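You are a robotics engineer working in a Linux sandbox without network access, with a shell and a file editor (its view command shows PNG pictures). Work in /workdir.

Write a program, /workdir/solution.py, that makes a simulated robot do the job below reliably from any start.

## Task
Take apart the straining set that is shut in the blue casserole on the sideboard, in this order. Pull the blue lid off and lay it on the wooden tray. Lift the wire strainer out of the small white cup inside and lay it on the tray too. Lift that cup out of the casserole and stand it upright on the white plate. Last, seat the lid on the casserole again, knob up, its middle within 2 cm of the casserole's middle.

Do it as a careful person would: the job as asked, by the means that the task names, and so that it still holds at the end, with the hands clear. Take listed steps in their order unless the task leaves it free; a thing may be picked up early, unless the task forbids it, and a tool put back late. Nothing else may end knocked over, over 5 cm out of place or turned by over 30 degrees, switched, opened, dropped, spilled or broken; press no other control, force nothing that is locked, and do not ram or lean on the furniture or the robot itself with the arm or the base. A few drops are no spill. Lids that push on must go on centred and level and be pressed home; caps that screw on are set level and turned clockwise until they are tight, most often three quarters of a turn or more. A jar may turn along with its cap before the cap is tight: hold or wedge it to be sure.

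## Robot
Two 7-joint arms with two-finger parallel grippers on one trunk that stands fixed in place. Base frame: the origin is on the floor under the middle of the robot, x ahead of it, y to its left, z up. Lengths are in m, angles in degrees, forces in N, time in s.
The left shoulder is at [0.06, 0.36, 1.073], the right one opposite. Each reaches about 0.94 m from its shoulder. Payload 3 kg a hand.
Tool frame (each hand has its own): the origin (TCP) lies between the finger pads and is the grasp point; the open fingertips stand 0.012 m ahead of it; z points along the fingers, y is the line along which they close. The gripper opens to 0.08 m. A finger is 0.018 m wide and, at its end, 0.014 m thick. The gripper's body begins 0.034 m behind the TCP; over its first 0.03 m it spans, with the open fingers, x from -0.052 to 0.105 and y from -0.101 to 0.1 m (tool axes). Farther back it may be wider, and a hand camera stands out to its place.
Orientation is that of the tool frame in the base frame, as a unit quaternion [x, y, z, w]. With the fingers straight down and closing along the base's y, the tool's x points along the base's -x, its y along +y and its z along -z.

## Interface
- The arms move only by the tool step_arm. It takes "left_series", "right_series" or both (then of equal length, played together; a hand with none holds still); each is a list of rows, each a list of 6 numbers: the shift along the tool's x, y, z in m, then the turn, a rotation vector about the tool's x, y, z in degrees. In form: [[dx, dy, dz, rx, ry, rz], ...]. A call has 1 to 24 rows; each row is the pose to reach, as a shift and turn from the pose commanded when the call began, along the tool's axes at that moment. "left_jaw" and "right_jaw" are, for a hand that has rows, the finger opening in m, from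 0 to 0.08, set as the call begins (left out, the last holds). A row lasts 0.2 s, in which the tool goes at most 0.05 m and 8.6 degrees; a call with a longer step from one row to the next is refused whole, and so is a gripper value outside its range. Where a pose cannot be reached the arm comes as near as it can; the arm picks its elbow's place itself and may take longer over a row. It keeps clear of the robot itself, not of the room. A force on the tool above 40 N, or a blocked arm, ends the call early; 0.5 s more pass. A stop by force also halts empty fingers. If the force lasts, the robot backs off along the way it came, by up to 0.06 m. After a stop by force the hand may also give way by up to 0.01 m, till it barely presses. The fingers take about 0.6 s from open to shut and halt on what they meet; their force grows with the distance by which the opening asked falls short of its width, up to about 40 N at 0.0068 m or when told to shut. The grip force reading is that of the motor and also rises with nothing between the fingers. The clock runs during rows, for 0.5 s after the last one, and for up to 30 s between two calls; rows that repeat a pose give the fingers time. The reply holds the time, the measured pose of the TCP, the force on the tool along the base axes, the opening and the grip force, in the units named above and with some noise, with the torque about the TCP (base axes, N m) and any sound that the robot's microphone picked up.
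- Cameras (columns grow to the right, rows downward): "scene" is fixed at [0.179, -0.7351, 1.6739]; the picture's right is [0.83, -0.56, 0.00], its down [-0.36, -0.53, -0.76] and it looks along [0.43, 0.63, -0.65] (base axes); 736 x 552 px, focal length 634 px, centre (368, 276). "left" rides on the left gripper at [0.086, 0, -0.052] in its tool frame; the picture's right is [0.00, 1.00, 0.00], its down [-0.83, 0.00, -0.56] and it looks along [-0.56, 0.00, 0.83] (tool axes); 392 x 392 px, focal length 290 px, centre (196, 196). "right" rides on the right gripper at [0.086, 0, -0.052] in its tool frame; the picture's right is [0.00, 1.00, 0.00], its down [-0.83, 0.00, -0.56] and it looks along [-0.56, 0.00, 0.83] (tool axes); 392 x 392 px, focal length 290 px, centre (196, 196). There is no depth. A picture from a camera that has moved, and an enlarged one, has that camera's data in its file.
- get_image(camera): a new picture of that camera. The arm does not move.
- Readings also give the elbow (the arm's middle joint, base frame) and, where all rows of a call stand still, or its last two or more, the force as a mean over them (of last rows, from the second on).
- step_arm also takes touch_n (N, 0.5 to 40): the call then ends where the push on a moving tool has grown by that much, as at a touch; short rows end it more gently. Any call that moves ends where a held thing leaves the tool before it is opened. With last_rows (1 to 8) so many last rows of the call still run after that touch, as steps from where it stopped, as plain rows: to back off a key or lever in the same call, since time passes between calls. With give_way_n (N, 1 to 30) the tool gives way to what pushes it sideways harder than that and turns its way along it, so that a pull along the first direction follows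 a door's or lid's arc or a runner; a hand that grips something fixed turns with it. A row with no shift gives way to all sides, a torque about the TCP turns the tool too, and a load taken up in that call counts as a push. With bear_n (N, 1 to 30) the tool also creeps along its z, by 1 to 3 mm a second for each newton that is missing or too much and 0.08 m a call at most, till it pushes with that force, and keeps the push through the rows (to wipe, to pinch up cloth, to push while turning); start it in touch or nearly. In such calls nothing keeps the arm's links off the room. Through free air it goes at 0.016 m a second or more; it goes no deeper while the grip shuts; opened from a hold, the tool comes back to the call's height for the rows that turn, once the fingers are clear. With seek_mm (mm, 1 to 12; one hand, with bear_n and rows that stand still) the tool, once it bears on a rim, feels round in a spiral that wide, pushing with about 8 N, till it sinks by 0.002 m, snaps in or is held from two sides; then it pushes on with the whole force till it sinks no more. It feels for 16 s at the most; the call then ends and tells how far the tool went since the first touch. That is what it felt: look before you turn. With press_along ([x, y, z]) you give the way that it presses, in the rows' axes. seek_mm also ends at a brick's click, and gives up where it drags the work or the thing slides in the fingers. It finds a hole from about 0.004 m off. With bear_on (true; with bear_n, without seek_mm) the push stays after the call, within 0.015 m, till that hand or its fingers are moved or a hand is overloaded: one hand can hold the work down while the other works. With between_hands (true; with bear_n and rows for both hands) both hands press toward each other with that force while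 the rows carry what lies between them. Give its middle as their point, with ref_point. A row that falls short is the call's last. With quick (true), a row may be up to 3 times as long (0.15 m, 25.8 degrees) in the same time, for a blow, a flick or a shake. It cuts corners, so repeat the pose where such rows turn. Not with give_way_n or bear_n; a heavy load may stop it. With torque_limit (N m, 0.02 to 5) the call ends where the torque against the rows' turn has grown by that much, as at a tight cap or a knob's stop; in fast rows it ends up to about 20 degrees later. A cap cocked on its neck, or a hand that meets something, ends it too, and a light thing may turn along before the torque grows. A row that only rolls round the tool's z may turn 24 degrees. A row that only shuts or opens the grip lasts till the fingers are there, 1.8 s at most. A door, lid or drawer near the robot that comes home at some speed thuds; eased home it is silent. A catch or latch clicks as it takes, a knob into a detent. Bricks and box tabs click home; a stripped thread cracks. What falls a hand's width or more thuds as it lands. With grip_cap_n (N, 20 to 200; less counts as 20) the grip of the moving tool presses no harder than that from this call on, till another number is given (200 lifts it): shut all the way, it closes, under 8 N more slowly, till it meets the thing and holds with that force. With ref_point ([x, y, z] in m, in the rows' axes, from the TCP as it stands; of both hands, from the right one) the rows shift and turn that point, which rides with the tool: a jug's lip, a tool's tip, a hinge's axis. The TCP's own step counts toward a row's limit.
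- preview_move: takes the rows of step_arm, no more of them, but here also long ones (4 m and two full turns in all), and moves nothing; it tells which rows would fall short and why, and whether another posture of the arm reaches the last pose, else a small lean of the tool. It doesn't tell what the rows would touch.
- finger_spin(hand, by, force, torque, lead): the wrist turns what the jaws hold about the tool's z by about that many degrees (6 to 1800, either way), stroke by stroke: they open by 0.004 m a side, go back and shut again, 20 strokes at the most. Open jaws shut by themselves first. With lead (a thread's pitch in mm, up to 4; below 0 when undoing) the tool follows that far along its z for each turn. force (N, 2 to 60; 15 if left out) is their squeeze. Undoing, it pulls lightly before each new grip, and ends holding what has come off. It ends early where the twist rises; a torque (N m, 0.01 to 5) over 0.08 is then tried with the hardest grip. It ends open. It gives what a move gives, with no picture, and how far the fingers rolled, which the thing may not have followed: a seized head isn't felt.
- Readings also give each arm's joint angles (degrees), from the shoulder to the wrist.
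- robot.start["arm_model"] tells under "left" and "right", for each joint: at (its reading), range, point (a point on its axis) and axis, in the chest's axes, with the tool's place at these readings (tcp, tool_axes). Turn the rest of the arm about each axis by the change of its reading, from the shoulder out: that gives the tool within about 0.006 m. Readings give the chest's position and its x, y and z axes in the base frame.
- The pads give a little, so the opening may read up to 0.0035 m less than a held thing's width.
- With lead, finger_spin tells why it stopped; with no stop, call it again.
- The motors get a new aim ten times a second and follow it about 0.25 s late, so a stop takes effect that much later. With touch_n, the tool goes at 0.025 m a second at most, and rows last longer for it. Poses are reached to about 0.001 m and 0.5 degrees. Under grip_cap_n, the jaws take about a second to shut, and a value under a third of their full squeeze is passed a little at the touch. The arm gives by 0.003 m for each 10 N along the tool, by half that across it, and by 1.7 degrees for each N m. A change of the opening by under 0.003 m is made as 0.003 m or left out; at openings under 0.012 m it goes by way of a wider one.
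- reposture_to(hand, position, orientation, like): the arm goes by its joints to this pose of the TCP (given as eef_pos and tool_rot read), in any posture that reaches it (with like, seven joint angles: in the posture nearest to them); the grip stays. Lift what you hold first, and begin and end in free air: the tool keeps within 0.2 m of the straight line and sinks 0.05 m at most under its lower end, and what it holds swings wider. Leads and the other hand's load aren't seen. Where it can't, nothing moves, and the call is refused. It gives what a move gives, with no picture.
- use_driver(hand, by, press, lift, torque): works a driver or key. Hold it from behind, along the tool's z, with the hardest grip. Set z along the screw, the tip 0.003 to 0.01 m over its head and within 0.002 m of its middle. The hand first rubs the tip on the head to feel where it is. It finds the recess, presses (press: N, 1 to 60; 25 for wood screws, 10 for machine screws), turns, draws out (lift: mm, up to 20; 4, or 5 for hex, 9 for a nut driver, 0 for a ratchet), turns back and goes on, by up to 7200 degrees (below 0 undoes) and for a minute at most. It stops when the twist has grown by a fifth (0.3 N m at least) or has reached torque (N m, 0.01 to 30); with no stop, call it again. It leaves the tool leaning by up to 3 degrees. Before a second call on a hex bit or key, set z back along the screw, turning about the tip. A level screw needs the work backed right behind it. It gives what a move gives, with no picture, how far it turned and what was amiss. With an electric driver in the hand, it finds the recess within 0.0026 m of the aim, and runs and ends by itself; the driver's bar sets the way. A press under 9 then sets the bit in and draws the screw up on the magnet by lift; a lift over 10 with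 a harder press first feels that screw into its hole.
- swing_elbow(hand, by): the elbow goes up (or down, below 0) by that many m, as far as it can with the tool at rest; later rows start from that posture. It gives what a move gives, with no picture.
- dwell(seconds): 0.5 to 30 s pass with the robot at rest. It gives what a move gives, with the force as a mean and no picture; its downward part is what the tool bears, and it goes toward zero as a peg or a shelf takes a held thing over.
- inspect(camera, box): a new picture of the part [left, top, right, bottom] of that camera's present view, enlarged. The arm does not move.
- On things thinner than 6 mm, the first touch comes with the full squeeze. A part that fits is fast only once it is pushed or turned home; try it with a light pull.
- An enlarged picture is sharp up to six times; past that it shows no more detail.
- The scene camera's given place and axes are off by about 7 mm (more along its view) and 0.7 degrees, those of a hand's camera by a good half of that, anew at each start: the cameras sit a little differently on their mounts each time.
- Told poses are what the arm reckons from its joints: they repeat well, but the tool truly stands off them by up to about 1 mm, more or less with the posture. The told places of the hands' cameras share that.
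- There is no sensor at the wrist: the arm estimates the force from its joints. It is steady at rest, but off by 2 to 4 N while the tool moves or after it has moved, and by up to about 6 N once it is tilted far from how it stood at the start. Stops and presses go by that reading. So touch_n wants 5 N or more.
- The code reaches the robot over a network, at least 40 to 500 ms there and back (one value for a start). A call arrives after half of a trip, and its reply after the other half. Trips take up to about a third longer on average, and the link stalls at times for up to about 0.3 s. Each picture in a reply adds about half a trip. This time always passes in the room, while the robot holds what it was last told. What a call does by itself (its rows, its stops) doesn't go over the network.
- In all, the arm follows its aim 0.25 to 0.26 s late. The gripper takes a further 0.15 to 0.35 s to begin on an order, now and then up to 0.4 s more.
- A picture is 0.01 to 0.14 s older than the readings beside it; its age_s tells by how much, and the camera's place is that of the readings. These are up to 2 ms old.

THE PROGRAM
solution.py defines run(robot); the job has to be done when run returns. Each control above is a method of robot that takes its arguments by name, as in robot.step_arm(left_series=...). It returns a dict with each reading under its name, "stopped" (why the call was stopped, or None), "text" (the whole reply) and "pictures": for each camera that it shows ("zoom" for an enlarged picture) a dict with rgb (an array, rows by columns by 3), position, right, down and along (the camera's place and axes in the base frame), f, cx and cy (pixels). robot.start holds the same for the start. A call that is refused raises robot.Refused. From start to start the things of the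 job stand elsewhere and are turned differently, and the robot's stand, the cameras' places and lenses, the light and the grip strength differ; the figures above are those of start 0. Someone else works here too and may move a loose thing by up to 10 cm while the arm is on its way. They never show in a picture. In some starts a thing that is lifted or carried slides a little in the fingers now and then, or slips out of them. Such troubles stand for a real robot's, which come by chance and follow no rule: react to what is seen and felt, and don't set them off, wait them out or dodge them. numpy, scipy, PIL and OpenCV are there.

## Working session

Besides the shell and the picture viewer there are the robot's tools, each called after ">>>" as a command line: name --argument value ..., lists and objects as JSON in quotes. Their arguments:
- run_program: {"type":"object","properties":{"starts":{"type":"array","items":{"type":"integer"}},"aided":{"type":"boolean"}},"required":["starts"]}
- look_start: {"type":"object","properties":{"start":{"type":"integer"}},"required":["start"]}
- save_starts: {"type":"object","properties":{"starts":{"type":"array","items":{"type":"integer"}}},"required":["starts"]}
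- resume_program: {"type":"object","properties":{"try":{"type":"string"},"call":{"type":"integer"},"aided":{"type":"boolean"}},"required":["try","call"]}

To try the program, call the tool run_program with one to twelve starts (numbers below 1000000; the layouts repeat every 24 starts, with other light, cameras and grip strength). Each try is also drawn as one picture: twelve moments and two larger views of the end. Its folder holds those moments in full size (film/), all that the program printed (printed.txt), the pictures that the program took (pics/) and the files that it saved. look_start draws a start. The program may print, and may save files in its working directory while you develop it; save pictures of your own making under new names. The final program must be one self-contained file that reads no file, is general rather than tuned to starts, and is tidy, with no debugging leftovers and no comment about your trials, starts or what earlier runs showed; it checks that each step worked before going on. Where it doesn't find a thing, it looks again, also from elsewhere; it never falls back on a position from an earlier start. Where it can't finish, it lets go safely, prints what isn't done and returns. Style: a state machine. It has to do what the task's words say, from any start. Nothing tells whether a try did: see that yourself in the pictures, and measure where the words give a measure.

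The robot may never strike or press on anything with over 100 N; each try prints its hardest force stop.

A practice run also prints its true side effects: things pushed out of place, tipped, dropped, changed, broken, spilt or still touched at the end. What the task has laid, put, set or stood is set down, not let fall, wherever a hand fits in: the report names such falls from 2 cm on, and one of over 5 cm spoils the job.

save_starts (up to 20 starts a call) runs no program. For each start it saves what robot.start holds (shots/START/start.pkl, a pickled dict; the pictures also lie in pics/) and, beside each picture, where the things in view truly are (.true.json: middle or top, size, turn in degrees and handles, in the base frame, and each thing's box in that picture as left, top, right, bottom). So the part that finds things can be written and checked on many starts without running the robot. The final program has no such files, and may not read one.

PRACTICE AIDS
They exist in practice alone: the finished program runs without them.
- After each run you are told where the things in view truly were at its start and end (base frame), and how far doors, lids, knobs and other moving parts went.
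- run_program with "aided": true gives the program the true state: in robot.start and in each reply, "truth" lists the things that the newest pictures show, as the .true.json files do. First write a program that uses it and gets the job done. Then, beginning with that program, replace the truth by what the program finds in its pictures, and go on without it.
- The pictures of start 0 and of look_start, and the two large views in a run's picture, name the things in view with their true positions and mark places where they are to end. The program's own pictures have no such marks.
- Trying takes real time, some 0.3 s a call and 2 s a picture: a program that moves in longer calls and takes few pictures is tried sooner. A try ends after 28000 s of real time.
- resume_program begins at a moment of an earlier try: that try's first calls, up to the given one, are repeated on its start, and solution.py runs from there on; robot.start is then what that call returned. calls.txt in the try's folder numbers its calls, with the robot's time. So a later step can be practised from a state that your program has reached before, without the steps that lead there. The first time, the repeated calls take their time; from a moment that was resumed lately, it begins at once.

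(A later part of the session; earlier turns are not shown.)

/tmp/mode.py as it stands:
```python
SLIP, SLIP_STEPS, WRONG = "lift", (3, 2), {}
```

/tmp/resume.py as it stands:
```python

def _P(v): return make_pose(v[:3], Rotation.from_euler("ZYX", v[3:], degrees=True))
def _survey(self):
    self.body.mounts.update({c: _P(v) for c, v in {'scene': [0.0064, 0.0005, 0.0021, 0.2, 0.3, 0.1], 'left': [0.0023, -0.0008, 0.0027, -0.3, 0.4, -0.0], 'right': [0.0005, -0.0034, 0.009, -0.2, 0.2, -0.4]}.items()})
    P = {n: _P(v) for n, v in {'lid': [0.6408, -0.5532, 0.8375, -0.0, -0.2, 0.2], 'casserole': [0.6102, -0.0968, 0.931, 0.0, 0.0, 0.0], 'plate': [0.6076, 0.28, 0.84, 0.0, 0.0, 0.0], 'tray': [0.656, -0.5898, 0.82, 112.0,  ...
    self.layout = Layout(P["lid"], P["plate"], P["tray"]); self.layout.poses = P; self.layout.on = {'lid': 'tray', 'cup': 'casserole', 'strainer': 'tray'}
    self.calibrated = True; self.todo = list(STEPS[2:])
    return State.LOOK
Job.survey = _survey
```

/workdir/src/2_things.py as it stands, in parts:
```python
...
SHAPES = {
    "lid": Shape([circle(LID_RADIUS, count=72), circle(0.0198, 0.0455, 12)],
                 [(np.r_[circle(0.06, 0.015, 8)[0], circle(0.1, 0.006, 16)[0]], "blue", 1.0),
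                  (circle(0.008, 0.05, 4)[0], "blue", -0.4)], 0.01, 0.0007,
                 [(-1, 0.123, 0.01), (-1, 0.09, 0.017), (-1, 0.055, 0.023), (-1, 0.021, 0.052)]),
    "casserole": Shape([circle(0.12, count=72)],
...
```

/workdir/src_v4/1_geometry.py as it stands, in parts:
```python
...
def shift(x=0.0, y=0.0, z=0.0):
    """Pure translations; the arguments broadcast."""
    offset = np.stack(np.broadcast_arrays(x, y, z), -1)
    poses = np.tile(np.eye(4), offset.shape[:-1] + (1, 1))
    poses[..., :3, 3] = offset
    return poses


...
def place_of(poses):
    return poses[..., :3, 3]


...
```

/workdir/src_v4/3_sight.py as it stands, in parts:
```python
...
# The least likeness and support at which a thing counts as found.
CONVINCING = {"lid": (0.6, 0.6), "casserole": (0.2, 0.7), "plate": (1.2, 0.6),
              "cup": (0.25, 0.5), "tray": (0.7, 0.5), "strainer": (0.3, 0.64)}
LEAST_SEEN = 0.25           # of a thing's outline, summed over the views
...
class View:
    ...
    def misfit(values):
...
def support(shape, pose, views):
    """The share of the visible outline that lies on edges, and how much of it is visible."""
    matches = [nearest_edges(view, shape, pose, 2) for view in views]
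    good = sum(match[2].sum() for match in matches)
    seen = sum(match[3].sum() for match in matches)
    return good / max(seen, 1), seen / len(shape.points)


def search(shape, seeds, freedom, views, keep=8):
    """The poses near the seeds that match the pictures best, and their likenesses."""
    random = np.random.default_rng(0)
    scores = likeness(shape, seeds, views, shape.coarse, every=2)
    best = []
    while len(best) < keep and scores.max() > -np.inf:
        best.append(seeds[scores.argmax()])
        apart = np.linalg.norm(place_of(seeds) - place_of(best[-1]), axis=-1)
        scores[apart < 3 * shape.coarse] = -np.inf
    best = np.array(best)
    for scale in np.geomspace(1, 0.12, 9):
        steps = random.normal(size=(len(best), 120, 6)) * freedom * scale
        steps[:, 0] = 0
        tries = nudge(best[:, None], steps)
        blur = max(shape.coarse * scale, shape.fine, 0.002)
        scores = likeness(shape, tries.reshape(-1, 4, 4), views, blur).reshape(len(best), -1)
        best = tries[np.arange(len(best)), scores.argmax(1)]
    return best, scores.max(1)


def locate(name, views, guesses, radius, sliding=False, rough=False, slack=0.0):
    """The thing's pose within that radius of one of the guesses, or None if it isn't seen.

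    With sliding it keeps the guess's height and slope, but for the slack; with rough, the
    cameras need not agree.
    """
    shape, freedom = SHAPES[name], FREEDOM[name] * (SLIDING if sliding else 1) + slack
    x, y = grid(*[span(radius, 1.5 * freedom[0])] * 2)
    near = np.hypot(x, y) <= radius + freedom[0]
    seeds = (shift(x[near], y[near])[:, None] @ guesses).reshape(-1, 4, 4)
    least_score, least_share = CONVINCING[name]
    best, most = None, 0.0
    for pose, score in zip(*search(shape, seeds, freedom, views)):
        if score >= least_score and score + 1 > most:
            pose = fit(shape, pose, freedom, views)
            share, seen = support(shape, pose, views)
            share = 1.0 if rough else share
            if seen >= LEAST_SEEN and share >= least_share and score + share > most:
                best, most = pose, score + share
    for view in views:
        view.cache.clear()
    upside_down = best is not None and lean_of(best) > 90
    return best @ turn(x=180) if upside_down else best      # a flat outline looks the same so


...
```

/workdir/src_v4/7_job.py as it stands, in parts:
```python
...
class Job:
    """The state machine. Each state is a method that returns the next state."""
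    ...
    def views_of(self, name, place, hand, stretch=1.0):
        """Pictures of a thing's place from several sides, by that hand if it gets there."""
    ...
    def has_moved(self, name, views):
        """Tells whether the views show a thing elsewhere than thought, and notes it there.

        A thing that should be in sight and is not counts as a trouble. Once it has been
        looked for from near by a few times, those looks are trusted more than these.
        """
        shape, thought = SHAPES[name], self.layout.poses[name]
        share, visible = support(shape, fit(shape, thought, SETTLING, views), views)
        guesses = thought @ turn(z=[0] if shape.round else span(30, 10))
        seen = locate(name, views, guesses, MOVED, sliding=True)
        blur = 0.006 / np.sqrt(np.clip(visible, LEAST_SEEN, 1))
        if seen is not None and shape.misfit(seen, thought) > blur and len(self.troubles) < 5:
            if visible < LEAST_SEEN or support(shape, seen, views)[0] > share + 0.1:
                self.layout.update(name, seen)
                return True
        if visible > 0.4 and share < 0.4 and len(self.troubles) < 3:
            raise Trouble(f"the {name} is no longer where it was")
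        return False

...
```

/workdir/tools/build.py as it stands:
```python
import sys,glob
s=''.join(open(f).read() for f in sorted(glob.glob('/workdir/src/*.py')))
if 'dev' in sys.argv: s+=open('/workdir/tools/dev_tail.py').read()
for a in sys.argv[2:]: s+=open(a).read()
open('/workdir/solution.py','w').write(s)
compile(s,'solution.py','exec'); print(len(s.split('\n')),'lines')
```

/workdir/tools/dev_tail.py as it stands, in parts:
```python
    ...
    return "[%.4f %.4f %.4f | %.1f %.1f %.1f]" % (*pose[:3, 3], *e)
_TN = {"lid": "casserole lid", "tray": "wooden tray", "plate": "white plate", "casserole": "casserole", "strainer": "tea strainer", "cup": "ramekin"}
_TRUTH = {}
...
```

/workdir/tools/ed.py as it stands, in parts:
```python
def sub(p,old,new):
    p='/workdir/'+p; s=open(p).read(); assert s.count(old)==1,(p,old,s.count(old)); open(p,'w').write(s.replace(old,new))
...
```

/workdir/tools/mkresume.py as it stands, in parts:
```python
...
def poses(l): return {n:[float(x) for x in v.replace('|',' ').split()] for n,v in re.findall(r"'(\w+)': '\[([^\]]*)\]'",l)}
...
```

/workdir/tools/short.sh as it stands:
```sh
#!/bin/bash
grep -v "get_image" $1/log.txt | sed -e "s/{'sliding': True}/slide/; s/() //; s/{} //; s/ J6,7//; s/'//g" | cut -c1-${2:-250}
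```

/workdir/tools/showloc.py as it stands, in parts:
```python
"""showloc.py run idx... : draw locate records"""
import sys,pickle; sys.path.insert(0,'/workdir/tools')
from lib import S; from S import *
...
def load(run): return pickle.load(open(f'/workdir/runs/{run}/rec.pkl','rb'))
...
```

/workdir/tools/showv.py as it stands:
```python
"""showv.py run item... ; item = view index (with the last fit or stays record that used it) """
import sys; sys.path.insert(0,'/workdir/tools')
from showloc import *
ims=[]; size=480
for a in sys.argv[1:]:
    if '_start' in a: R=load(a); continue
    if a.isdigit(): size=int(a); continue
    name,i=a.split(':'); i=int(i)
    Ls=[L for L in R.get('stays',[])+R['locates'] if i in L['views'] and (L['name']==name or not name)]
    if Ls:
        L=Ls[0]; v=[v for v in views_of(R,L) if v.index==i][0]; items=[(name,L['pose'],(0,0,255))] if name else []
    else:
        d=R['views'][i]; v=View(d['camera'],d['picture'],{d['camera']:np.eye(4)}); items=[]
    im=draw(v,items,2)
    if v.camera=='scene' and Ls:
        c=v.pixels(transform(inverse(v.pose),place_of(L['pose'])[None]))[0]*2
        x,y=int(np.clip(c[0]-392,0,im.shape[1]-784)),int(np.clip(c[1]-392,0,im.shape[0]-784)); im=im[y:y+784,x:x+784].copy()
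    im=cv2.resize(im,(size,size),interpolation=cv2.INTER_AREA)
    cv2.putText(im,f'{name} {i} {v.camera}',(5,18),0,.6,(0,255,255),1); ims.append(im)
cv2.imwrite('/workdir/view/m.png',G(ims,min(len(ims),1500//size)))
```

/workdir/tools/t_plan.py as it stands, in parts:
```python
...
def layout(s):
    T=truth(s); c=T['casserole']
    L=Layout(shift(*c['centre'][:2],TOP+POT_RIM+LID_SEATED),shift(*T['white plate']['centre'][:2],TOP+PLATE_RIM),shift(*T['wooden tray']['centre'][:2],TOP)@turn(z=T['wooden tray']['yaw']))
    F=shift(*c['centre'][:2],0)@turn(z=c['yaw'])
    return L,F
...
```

```bash
cd /workdir && python3 - <<'EOF'
import sys; sys.path.insert(0,'tools')
from ed import sub, between
sub('src/3_sight.py','''def search(shape, seeds''','''def evidence(share, seen):
    """Support as one number, in which little that is seen counts for little."""
    return share * seen / (seen + 0.3)


def search(shape, seeds''')
sub('src/3_sight.py','''            if seen >= LEAST_SEEN and share >= least_share and score + share > most:
                best, most = pose, score + share
''','''            merit = score + evidence(share, seen)
            if seen >= LEAST_SEEN and share >= least_share and merit > most:
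                best, most = pose, merit
''')
sub('src/7_job.py','''            if visible < LEAST_SEEN or support(shape, seen, views)[0] > share + 0.1:
''','''            if evidence(*support(shape, seen, views)) > evidence(share, visible) + 0.07:
''')
EOF
python3 tools/build.py >/dev/null
cat > tools/t_stays.py <<'EOF'
"""t_stays.py run... : replay has_moved on recorded views, as they were and with a wrong belief"""
import sys,types,collections; sys.path.insert(0,'/workdir/tools')
from showloc import *
TN={"lid":"casserole lid","strainer":"tea strainer","cup":"ramekin","tray":"wooden tray","plate":"white plate","casserole":"casserole"}
rnd=np.random.default_rng(1); C=collections.defaultdict(collections.Counter)
class Lay:
    def __init__(s,n,p): s.poses={n:p}
    def update(s,n,p): s.poses[n]=p
def ask(name,pose,V):
    j=types.SimpleNamespace(layout=Lay(name,pose),troubles=[])
    try: r='moved' if Job.has_moved(j,name,V) else 'stays'
    except Trouble: r='gone'
    return r,j.layout.poses[name]
for run in sys.argv[1:]:
    R=load(run)
    for L in R.get('stays',[]):
        name,V,T=L['name'],views_of(R,L),L['truth'].get(TN[L['name']])
        c=place_of(L['pose']@shift({'strainer':.047}.get(name,0),0,0))
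        off=np.linalg.norm(c[:2]-T['centre'][:2]) if T else 0
        r,p=ask(name,L['pose'],V); key=name+':'+''.join(v.camera[0] for v in V).replace('r','h').replace('l','h')
        if off>0.012: print(run,name,L['views'],'truly off %.0f'%(off*1e3),r,flush=True); continue
        C[key]['still '+r]+=1
        if r!='stays': print(run,name,L['views'],'FALSE',r,(1e3*(p-L['pose'])[:2,3]).round(),flush=True)
        a,d=rnd.uniform(0,6.28),rnd.uniform(.02,.1)
        r,p=ask(name,shift(d*np.cos(a),d*np.sin(a))@L['pose'],V)
        if r=='moved' and SHAPES[name].misfit(p,L['pose'])>.012: r='misplaced'
        C[key]['off '+r]+=1
for k in sorted(C): print(k,dict(sorted(C[k].items())))
EOF
ls runs | tr '\n' ' '; (python3 tools/t_stays.py 016_start5 016_start18 016_start19 016_start20 014_start13 014_start14 > /tmp/a.txt &  python3 tools/t_stays.py 016_start22 016_start23 015_start17 014_start15 014_start16 014_start17 > /tmp/b.txt; wait); cat /tmp/a.txt /tmp/b.txt
```

```text
003_start6 004_start0 004_start1 004_start10 004_start2 004_start20 004_start21 004_start3 004_start4 004_start5 004_start7 004_start8 004_start9 005_start6 006_start1 006_start20 006_start4 007_start1 007_start20 007_start3 007_start4 008_start20 008_start4 008_start5 008_start6 008_start7 008_start8 009_start8 010_start6 011_start10 011_start11 011_start12 011_start9 012_start9 013_start9 014_start13 014_start14 014_start15 014_start16 014_start17 015_start17 016_start18 016_start19 016_start20 016_start22 016_start23 016_start5 017_start18 016_start5 tray [28, 29, 30] truly off 163 moved
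016_start5 tray [37, 38, 39] truly off 163 moved
016_start5 tray [46, 47, 48] truly off 163 moved
016_start5 tray [49, 50, 51] truly off 163 moved
016_start20 cup [49] truly off 56 stays
casserole:shh {'off gone': 2, 'off moved': 5, 'off stays': 3, 'still stays': 10}
cup:h {'off moved': 23, 'still stays': 23}
lid:h {'off moved': 11, 'still stays': 11}
lid:sh {'off moved': 10, 'off stays': 1, 'still stays': 11}
lid:shh {'off moved': 10, 'still stays': 10}
plate:shh {'off moved': 10, 'still stays': 10}
strainer:h {'off moved': 12, 'off stays': 2, 'still stays': 14}
tray:shh {'off misplaced': 1, 'off moved': 24, 'off stays': 1, 'still stays': 26}
casserole:shh {'off gone': 3, 'off moved': 2, 'off stays': 5, 'still stays': 10}
cup:h {'off moved': 20, 'off stays': 1, 'still stays': 21}
lid:h {'off moved': 10, 'still stays': 10}
lid:sh {'off moved': 10, 'still stays': 10}
lid:shh {'off moved': 9, 'off stays': 1, 'still stays': 10}
plate:shh {'off moved': 10, 'still stays': 10}
strainer:h {'off gone': 2, 'off misplaced': 1, 'off moved': 14, 'off stays': 1, 'still stays': 18}
tray:shh {'off moved': 20, 'still stays': 20}
```

```bash
cd /workdir && python3 tools/build.py dev /tmp/resume.py
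```

```text
1554 lines
```

>>> resume_program --try "016_start18" --call 102 --aided true

```text
start 18: the program ran to its end; ended at 351 s after 102 calls; force stops 0; side effects: none; picture: runs/018_start18/film.png
truly, at the start (base frame, m): casserole lid middle [0.61, -0.097, 0.954], turned -90.0 degrees; wooden tray middle [0.654, -0.59, 0.851], turned 112.0 degrees; white plate middle [0.608, 0.278, 0.83], turned -142.0 degrees; casserole middle [0.61, -0.097, 0.876], turned -90.0 degrees
truly, at the end (base frame, m): casserole lid middle [0.609, -0.098, 0.954], turned -84.0 degrees; wooden tray middle [0.654, -0.59, 0.851], turned 112.0 degrees; tea strainer middle [0.659, -0.728, 0.853], turned -6.0 degrees; ramekin middle [0.605, 0.279, 0.847], turned 63.0 degrees; white plate middle [0.608, 0.278, 0.83], turned -142.0 degrees; casserole middle [0.61, -0.097, 0.876], turned -90.0 degrees
Done.
```

```bash
cd /workdir && python3 tools/rep.py 018; bash tools/short.sh runs/018_start18 200 | grep -E "plan |_jaw: 0.0}|STOP|TROUBLE|HELD|text" | head -30
```

```text
018_start18 t=345 MB 324.356 cpu 13.507853665 | low: | held: CAR cup -3,0,-5 tilt 4 SET cup -2,-1,-4 tilt 3
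  plan left cost 2.6 hold [0.0000 0.0425 -0.0160 | 180.0 -12.0 180.0] grasp [0.6032 -0.0794 0.8585 | 114.3 -13.6 178.8] release [0.5651 0.2800 0.8540 | -90.0 -12.0 180.0] rest [0.6076 0.2800 0.8700 | 
  #16 t206.1 left rows 5 {left_jaw: 0.0} pos [0.6031, -0.0797, 0.8604] F [-1.4, -1.1, 2.4] T [0.09, 0.43, -0.03] w 0.0056 g 31 [68.2, -30.1] 
  HELD cup thought [0.6081 0.2806 1.0213 | 90.3 0.3 0.1] true [0.605, 0.281, 0.993] [0.966, 1.02] 4 64.0
  #25 t226.4 left rows 10 {touch_n: 7.0} pos [0.5649, 0.2801, 0.8595] F [0.3, 0.4, -0.5] T [-0.01, -0.02, 0.09] w 0.0050 g 31 [36.4, 62.9] STOP row 10 (left hand): the force on the tool changed by as 
  #26 t227.6 left rows 3 {touch_n: 7.0} pos [0.5654, 0.2797, 0.8599] F [-1.2, -0.2, 1.8] T [-0.01, -0.22, -0.02] w 0.0050 g 30 [37.2, 62.7] STOP row 3 (left hand): the force on the tool changed by as 
  HELD cup thought [0.6078 0.2795 0.8763 | 89.7 0.2 -0.5] true [0.606, 0.279, 0.849] [0.823, 0.875] 3 63.0
  plan right cost 0.0 hold [0.0000 0.0000 0.0400 | 180.0 0.0 180.0] grasp [0.6407 -0.5535 0.8780 | 162.0 0.2 179.8] release [0.6103 -0.0964 0.9735 | -150.0 0.0 -180.0] rest [0.6103 -0.0964 0.9335 | 30
  #59 t284.8 right rows 5 {right_jaw: 0.0} pos [0.6412, -0.5534, 0.8779] F [1.2, 0.5, -0.3] T [-0.31, 0.12, -0.26] w 0.0409 g 31 [42.9, 13.0] 
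  HELD lid thought [0.6105 -0.0964 0.9634 | 29.9 0.1 0.1] true [0.61, -0.097, 0.985] [0.954, 1.015] 0 -84.0
  HELD lid thought [0.6108 -0.0967 0.9341 | 30.3 -0.2 -0.1] true [0.61, -0.097, 0.955] [0.924, 0.986] 0 -84.0
```

```bash
cd /workdir && rm -rf runs/003_* runs/004_* runs/005_* runs/006_* runs/009_* runs/010_* && echo 'SLIP, SLIP_STEPS, WRONG = "carry", (3,2), {}' > /tmp/mode.py && python3 tools/build.py dev tools/inject_tail.py /tmp/mode.py
```

```text
1584 lines
```

>>> run_program --starts '[9,10,11,12,0,1]' --aided true

```text
start 9: the program ran to its end; ended at 435 s after 256 calls; force stops 0; side effects: none; picture: runs/019_start9/film.png
truly, at the start (base frame, m): casserole lid middle [0.61, -0.141, 0.954], turned -90.0 degrees; wooden tray middle [0.638, -0.591, 0.851], turned -98.0 degrees; white plate middle [0.508, 0.33, 0.83], turned 84.0 degrees; casserole middle [0.61, -0.141, 0.876], turned -90.0 degrees
truly, at the end (base frame, m): casserole lid middle [0.609, -0.141, 0.954], turned -93.0 degrees; wooden tray middle [0.638, -0.591, 0.851], turned -98.0 degrees; tea strainer middle [0.604, -0.451, 0.853], turned 135.0 degrees; ramekin middle [0.506, 0.342, 0.847], turned 7.0 degrees; white plate middle [0.508, 0.33, 0.83], turned 84.0 degrees; casserole middle [0.61, -0.141, 0.876], turned -90.0 degrees
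truly, parts that move: left sideboard door turns from 0 (shut) to 100 (open) degrees: 0 at the start, 0 to 0 on the way, 0 at the end
Done.
2 troubles

start 10: the program ran to its end; ended at 1160 s after 429 calls; force stops 0; side effects: tea strainer was dropped, not set down; tea strainer was let fall 9 cm into its place; picture: runs/019_start10/film.png
truly, at the start (base frame, m): casserole lid middle [0.602, -0.12, 0.954], turned -90.0 degrees; wooden tray middle [0.544, -0.581, 0.851], turned -69.0 degrees; white plate middle [0.452, 0.217, 0.83], turned -112.0 degrees; casserole middle [0.602, -0.12, 0.876], turned -90.0 degrees
truly, at the end (base frame, m): casserole lid middle [0.567, -0.639, 0.859], turned -144.0 degrees; wooden tray middle [0.544, -0.581, 0.851], turned -69.0 degrees; tea strainer middle [0.521, -0.261, 0.891], turned -108.0 degrees; ramekin middle [0.557, -0.122, 0.849], turned -90.0 degrees; white plate middle [0.452, 0.217, 0.83], turned -112.0 degrees; casserole middle [0.602, -0.12, 0.876], turned -90.0 degrees
Not done: lay the strainer on the tray; stand the cup on the plate; seat the lid on the casserole. Last trouble: the strainer is not to be found.
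10 troubles

start 11: the program ran to its end; ended at 686 s after 342 calls; force stops 0; side effects: ramekin was dropped, not set down; tea strainer was dropped, not set down; picture: runs/019_start11/film.png
truly, at the start (base frame, m): casserole lid middle [0.56, -0.183, 0.954], turned -90.0 degrees; wooden tray middle [0.559, -0.748, 0.851], turned 103.0 degrees; white plate middle [0.52, 0.087, 0.83], turned -90.0 degrees; casserole middle [0.56, -0.183, 0.876], turned -90.0 degrees
truly, at the end (base frame, m): casserole lid middle [0.559, -0.183, 0.954], turned -162.0 degrees; wooden tray middle [0.559, -0.748, 0.851], turned 104.0 degrees; tea strainer middle [0.561, -0.91, 0.853], turned 3.0 degrees; ramekin middle [0.517, 0.086, 0.847], turned -175.0 degrees; white plate middle [0.52, 0.087, 0.83], turned -90.0 degrees; casserole middle [0.56, -0.183, 0.876], turned -90.0 degrees
Done.
8 troubles

start 12: the program ran to its end; ended at 488 s after 246 calls; force stops 0; side effects: ramekin was dropped, not set down; picture: runs/019_start12/film.png
truly, at the start (base frame, m): casserole lid middle [0.51, -0.122, 0.954], turned -90.0 degrees; wooden tray middle [0.526, -0.646, 0.851], turned 74.0 degrees; white plate middle [0.47, 0.148, 0.83], turned -90.0 degrees; casserole middle [0.51, -0.122, 0.876], turned -90.0 degrees
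truly, at the end (base frame, m): casserole lid middle [0.509, -0.122, 0.954], turned -91.0 degrees; wooden tray middle [0.526, -0.646, 0.851], turned 74.0 degrees; tea strainer middle [0.475, -0.795, 0.853], turned -2.0 degrees; ramekin middle [0.467, 0.135, 0.847], turned 48.0 degrees; white plate middle [0.471, 0.148, 0.83], turned -90.0 degrees; casserole middle [0.51, -0.122, 0.876], turned -90.0 degrees
Done.
2 troubles

start 0: the program ran to its end; ended at 1170 s after 431 calls; force stops 0; side effects: tea strainer was dropped, not set down; tea strainer was let fall 11 cm into its place; picture: runs/019_start0/film.png
truly, at the start (base frame, m): casserole lid middle [0.609, 0.112, 0.954], turned -45.0 degrees; wooden tray middle [0.938, -0.2, 0.851], turned 140.0 degrees; white plate middle [0.368, 0.295, 0.83], turned -129.0 degrees; casserole middle [0.609, 0.112, 0.876], turned -45.0 degrees
truly, at the end (base frame, m): casserole lid middle [0.924, -0.197, 0.859], turned -34.0 degrees; wooden tray middle [0.938, -0.2, 0.851], turned 140.0 degrees; tea strainer middle [0.772, 0.037, 0.844], turned -156.0 degrees; ramekin middle [0.578, 0.08, 0.849], turned -45.0 degrees; white plate middle [0.368, 0.295, 0.83], turned -129.0 degrees; casserole middle [0.609, 0.112, 0.876], turned -45.0 degrees
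Not done: lay the strainer on the tray; stand the cup on the plate; seat the lid on the casserole. Last trouble: the strainer is not to be found.
9 troubles

start 1: the program ran to its end; ended at 715 s after 287 calls; force stops 0; side effects: tea strainer was dropped, not set down; tea strainer was let fall 12 cm into its place; picture: runs/019_start1/film.png
truly, at the start (base frame, m): casserole lid middle [0.681, -0.22, 0.954], turned -90.0 degrees; wooden tray middle [0.661, -0.697, 0.851], turned 84.0 degrees; white plate middle [0.694, 0.106, 0.83], turned -109.0 degrees; casserole middle [0.681, -0.22, 0.876], turned -90.0 degrees
truly, at the end (base frame, m): casserole lid middle [0.666, -0.658, 0.859], turned -126.0 degrees; wooden tray middle [0.661, -0.697, 0.851], turned 84.0 degrees; tea strainer middle [0.549, -0.818, 0.851], turned 91.0 degrees; ramekin middle [0.636, -0.22, 0.849], turned -90.0 degrees; white plate middle [0.694, 0.106, 0.83], turned -109.0 degrees; casserole middle [0.681, -0.22, 0.876], turned -90.0 degrees
Not done: lay the strainer on the tray; stand the cup on the plate; seat the lid on the casserole. Last trouble: the hand met something on its way to the strainer.
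8 troubles
```

```bash
cd /workdir && python3 tools/rep.py 019; grep -H INJECT runs/019_*/log.txt | grep -v TROUBLE | cut -c6-120
```

```text
019_start0 t=1148 MB 624.18 cpu 548.842570287 | low: strainer:34 0.67/0.97 strainer:35 0.56/0.50 | held: CAR lid -2,-0,-6 tilt 2 SET lid -3,-1,-9 tilt 0
     t=112 GRASP strainer>tray: MOVED strainer
     t=112 GRASP strainer>tray: 'strainer has been moved')
     t=212 CARRY strainer>tray: 'INJECTED slip')
     t=218 LOOK strainer>tray: 'no has room or reach to lay strainer on tray')
     t=360 LOOK strainer>tray: 'strainer is not to be found')
     t=497 LOOK strainer>tray: 'strainer is not to be found')
     t=688 LOOK strainer>tray: 'strainer is not to be found')
     t=859 LOOK strainer>tray: 'strainer is not to be found')
     t=1016 LOOK strainer>tray: 'strainer is not to be found')
019_start1 t=706 MB 565.016 cpu 218.775225993 | low: strainer:35 0.66/0.60 strainer:79 0.50/0.76 strainer:91 0.69/1.00 | held: SET lid 1,-1,-4 tilt 0
     t=158 CARRY strainer>tray: 'INJECTED slip')
     t=167 LOOK strainer>tray: 'strainer is not to be found')
     t=486 GRASP strainer>tray: 'met something on its way to strainer')
     t=523 GRASP strainer>tray: 'met something on its way to strainer')
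     t=567 GRASP strainer>tray: 'met something on its way to strainer')
     t=609 GRASP strainer>tray: OutOfReach('right did not get to its place')
     t=644 GRASP strainer>tray: 'met something on its way to strainer')
     t=687 GRASP strainer>tray: 'met something on its way to strainer')
019_start9 t=430 MB 370.072 cpu 59.142015289 | low: strainer:35 0.50/0.53 | held: CAR cup -0,-2,-6 tilt 4 SET cup -0,-1,-3 tilt 2
     t=136 CARRY strainer>tray: 'INJECTED slip')
     t=267 CARRY cup>plate: 'INJECTED slip')
019_start10 t=1136 MB 622.86 cpu 557.687175758 | low: strainer:53 0.58/0.56 | held:
     t=0 CALIBRATE lid>tray: 'pictures do not agree')
     t=204 CARRY strainer>tray: 'INJECTED slip')
     t=210 LOOK strainer>tray: 'strainer is not to be found')
     t=347 LOOK strainer>tray: 'strainer is not to be found')
     t=553 GRASP strainer>tray: MOVED strainer
     t=553 GRASP strainer>tray: 'strainer has been moved')
     t=564 LOOK strainer>tray: 'strainer is not to be found')
     t=697 LOOK strainer>tray: 'strainer is not to be found')
     t=841 LOOK strainer>tray: 'strainer is not to be found')
     t=994 LOOK strainer>tray: 'strainer is not to be found')
019_start11 t=680 MB 410.116 cpu 80.280653127 | low: strainer:34 0.67/0.75 strainer:35 0.66/0.43 strainer:56 0.26/0.34 plate:89 0.63/0.63 | held: CAR lid 1,-0,-5 tilt 0 SET lid 0,-1,-5 tilt 0 CAR cup -2,-2,-4 tilt 4 SET cup -2,-1,-4 tilt 3
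     t=156 CARRY strainer>tray: 'INJECTED slip')
     t=184 GRASP strainer>tray: MOVED strainer
     t=184 GRASP strainer>tray: 'strainer has been moved')
     t=227 GRASP strainer>tray: MOVED strainer
     t=227 GRASP strainer>tray: 'strainer has been moved')
     t=349 GRASP cup>plate: 'right was stopped: stopped in row 6 (right hand): held thing left tool; 
     t=424 CARRY cup>plate: 'INJECTED slip')
     t=548 GRASP lid>casserole: 'right was stopped: stopped in row 6 (right hand): held thing left tool; 
019_start12 t=482 MB 372.2 cpu 61.341577178 | low: strainer:42 0.56/0.53 plate:66 0.68/1.08 | held:
     t=152 CARRY strainer>tray: 'INJECTED slip')
     t=290 CARRY cup>plate: 'INJECTED slip')
019_start0/log.txt:  INJECT slip at [0.7004 -0.0519 1.0036 | -110.5 -0.8 178.7]
019_start1/log.txt:  INJECT slip at [0.5692 -0.7090 1.0051 | 126.3 -3.3 -179.7]
019_start10/log.txt:  INJECT slip at [0.5178 -0.3253 1.0038 | -170.2 -11.0 -174.4]
019_start11/log.txt:  INJECT slip at [0.5973 -0.5639 1.0051 | 173.2 10.4 175.2]
019_start11/log.txt:  INJECT slip at [0.5403 -0.1476 1.0032 | -133.2 -13.5 178.2]
019_start12/log.txt:  INJECT slip at [0.4950 -0.4854 1.0052 | -130.6 -24.2 -171.3]
019_start12/log.txt:  INJECT slip at [0.4321 0.1544 1.0041 | -120.5 -12.4 179.8]
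019_start9/log.txt:  INJECT slip at [0.5735 -0.2841 1.0044 | -162.2 -10.3 -169.8]
019_start9/log.txt:  INJECT slip at [0.5299 0.1566 1.0032 | 172.9 -6.4 179.2]
```

```bash
cd /workdir && for s in 0 1 10; do echo == $s; bash tools/short.sh runs/019_start$s 200 | awk '/INJECT slip/{f=1} f' | grep -E "LOCATE strainer|plan " | head -9; done
```

```text
== 0
  LOCATE strainer views [51, 52, 53] r 0.12 -> ok [0.7326 0.0146 0.8586 | 25.8 15.1 7.2] score 0.43 sup 0.65 seen 3.00 true [0.772, 0.037, 0.844] [0.818, 0.869] tilt 3 err -39.4 -22.4 8.6s
  LOCATE strainer views [54, 55, 56] r 0.03 -> MISS [0.7324 0.0165 0.8549 | 25.3 13.6 4.0] score 0.47 sup 0.62 seen 3.00 true [0.772, 0.037, 0.844] [0.818, 0.869] tilt 3 err -39.6 -20.5 0.5s
  LOCATE strainer views [57, 58, 59] r 0.27 -> ok [0.8327 -0.2496 0.8987 | 167.4 19.0 -72.3] score 0.38 sup 0.71 seen 1.00 true [0.772, 0.037, 0.844] [0.818, 0.869] tilt 3 err 60.7 -286.6 25.4s
  LOCATE strainer views [60, 61, 62] r 0.03 -> MISS [0.8295 -0.2867 0.8804 | 140.8 23.6 -86.9] score 0.29 sup 0.44 seen 2.00 true [0.772, 0.037, 0.844] [0.818, 0.869] tilt 3 err 57.5 -323.7 0.2s
  LOCATE strainer views [63, 64, 65] r 0.27 -> MISS [0.7893 -0.0788 0.8620 | 7.0 8.3 12.6] score 0.42 sup 0.56 seen 2.97 true [0.772, 0.037, 0.844] [0.818, 0.869] tilt 3 err 17.3 -115.8 18.7s
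  LOCATE strainer views [66, 67, 68] r 0.27 -> ok [1.0369 -0.4495 0.8689 | 68.1 -18.3 10.8] score 0.45 sup 0.67 seen 0.49 true [0.772, 0.037, 0.844] [0.818, 0.869] tilt 3 err 264.9 -486.5 25.8s
  LOCATE strainer views [69, 70, 71] r 0.03 -> ok [1.0318 -0.4047 0.8837 | 55.3 -13.9 14.8] score 0.53 sup 0.70 seen 2.00 true [0.772, 0.037, 0.844] [0.818, 0.869] tilt 3 err 259.8 -441.7 0.5s
  LOCATE strainer views [74, 75, 76] r 0.12 -> MISS [1.0600 -0.3999 0.8571 | 47.3 10.8 71.5] score 0.47 sup 0.57 seen 3.00 true [0.772, 0.037, 0.844] [0.818, 0.869] tilt 3 err 288.0 -436.9 5.5s
  LOCATE strainer views [77, 78, 79] r 0.27 -> ok [1.0962 -0.4948 0.8358 | 66.4 -6.2 5.6] score 0.59 sup 0.79 seen 3.00 true [0.772, 0.037, 0.844] [0.818, 0.869] tilt 3 err 324.2 -531.8 27.3s
== 1
  LOCATE strainer views [38, 39, 40] r 0.12 -> MISS [0.5471 -0.7713 0.8473 | 89.3 19.6 -4.9] score 0.43 sup 0.61 seen 3.00 true [0.549, -0.819, 0.852] [0.826, 0.877] tilt 178 err -1.9 47.7 4.6s
  LOCATE strainer views [41, 42, 43] r 0.27 -> ok [0.8271 -0.6699 0.8734 | 65.0 20.9 65.6] score 0.59 sup 0.70 seen 3.00 true [0.549, -0.819, 0.852] [0.826, 0.877] tilt 178 err 278.1 149.1 20.1s
  LOCATE strainer views [44, 45, 46] r 0.03 -> MISS [0.8144 -0.6428 0.8953 | 77.4 22.8 79.9] score 0.31 sup 0.41 seen 3.00 true [0.549, -0.819, 0.852] [0.826, 0.877] tilt 178 err 265.4 176.2 0.5s
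  LOCATE strainer views [47, 48, 49] r 0.27 -> MISS [0.6262 -0.3410 0.8534 | 120.5 -1.6 -59.8] score 0.34 sup 0.42 seen 3.00 true [0.549, -0.819, 0.852] [0.826, 0.877] tilt 178 err 77.2 478.0 24.0s
  LOCATE strainer views [50, 51, 52] r 0.27 -> ok [0.5486 -0.7682 0.8507 | 90.5 26.3 1.9] score 0.46 sup 0.64 seen 3.00 true [0.549, -0.819, 0.852] [0.826, 0.877] tilt 178 err -0.4 50.8 22.8s
  LOCATE strainer views [53, 54, 55] r 0.03 -> MISS [0.5466 -0.7718 0.8466 | 92.0 12.4 -4.9] score 0.41 sup 0.60 seen 3.00 true [0.549, -0.819, 0.852] [0.826, 0.877] tilt 178 err -2.4 47.2 0.4s
  LOCATE strainer views [56, 57, 58] r 0.27 -> MISS [0.8220 -0.1157 0.9008 | 60.5 34.6 62.1] score 0.50 sup 0.67 seen 2.43 true [0.549, -0.819, 0.852] [0.826, 0.877] tilt 178 err 273.0 703.3 20.6s
  LOCATE strainer views [61, 62, 63] r 0.12 -> MISS [0.5470 -0.7715 0.8468 | 89.1 19.7 -5.1] score 0.43 sup 0.63 seen 3.00 true [0.549, -0.819, 0.852] [0.826, 0.877] tilt 178 err -2.0 47.5 4.2s
  LOCATE strainer views [64, 65, 66] r 0.27 -> ok [0.7199 -0.9280 0.8722 | -172.9 2.4 -4.6] score 0.62 sup 0.80 seen 3.00 true [0.549, -0.819, 0.852] [0.826, 0.877] tilt 178 err 170.9 -109.0 22.7s
== 10
  LOCATE strainer views [56, 57, 58] r 0.12 -> MISS [0.5150 -0.2870 0.8451 | 59.1 -19.7 -11.0] score 0.38 sup 0.52 seen 3.00 true [0.521, -0.261, 0.891] [0.798, 0.984] tilt 59 err -6.0 -26.0 4.3s
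  LOCATE strainer views [59, 60, 61] r 0.27 -> ok [0.5225 -0.2890 0.8943 | -146.4 25.2 -67.0] score 0.41 sup 0.65 seen 1.00 true [0.521, -0.261, 0.891] [0.798, 0.984] tilt 59 err 1.5 -28.0 23.5s
  LOCATE strainer views [62, 63, 64] r 0.03 -> MISS [0.5059 -0.3028 0.8814 | -134.0 21.1 -36.8] score 0.25 sup 0.34 seen 3.00 true [0.521, -0.261, 0.891] [0.798, 0.984] tilt 59 err -15.1 -41.8 0.2s
  LOCATE strainer views [65, 66, 67] r 0.27 -> MISS [0.5473 -0.2547 0.9169 | 119.9 19.9 -62.8] score 0.39 sup 0.53 seen 3.00 true [0.521, -0.261, 0.891] [0.798, 0.984] tilt 59 err 26.3 6.3 22.5s
  LOCATE strainer views [68, 69, 70] r 0.27 -> ok [0.5456 -0.3462 0.8720 | -158.5 -0.4 -76.9] score 0.35 sup 0.65 seen 1.53 true [0.521, -0.261, 0.891] [0.798, 0.984] tilt 59 err 24.6 -85.2 20.8s
  LOCATE strainer views [71, 72, 73] r 0.03 -> MISS [0.5384 -0.3507 0.8699 | -160.3 1.9 -80.6] score 0.22 sup 0.66 seen 1.00 true [0.521, -0.261, 0.891] [0.798, 0.984] tilt 59 err 17.4 -89.7 0.2s
  LOCATE strainer views [74, 75, 76] r 0.27 -> MISS [0.3260 0.1981 0.8548 | -96.6 15.2 72.1] score 0.37 sup 0.38 seen 2.00 true [0.521, -0.261, 0.891] [0.798, 0.984] tilt 59 err -195.0 459.1 26.1s
  LOCATE strainer views [79, 80, 81] r 0.12 -> MISS [0.5060 -0.2933 0.8659 | 58.6 -23.9 -1.0] score 0.38 sup 0.53 seen 3.00 true [0.521, -0.261, 0.891] [0.798, 0.984] tilt 59 err -15.0 -32.3 6.8s
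  LOCATE strainer views [82, 83, 84] r 0.27 -> ok [0.4410 -0.5794 0.9171 | 136.8 17.3 -66.3] score 0.42 sup 0.65 seen 1.00 true [0.521, -0.261, 0.891] [0.798, 0.984] tilt 59 err -80.0 -318.4 23.1s
```

```bash
cd /workdir && python3 tools/showv.py 490 019_start0 strainer:51 strainer:52 strainer:53 019_start1 strainer:38 strainer:39 strainer:40 019_start10 strainer:56 strainer:57 strainer:58 && echo drawn
```

```text
drawn
```

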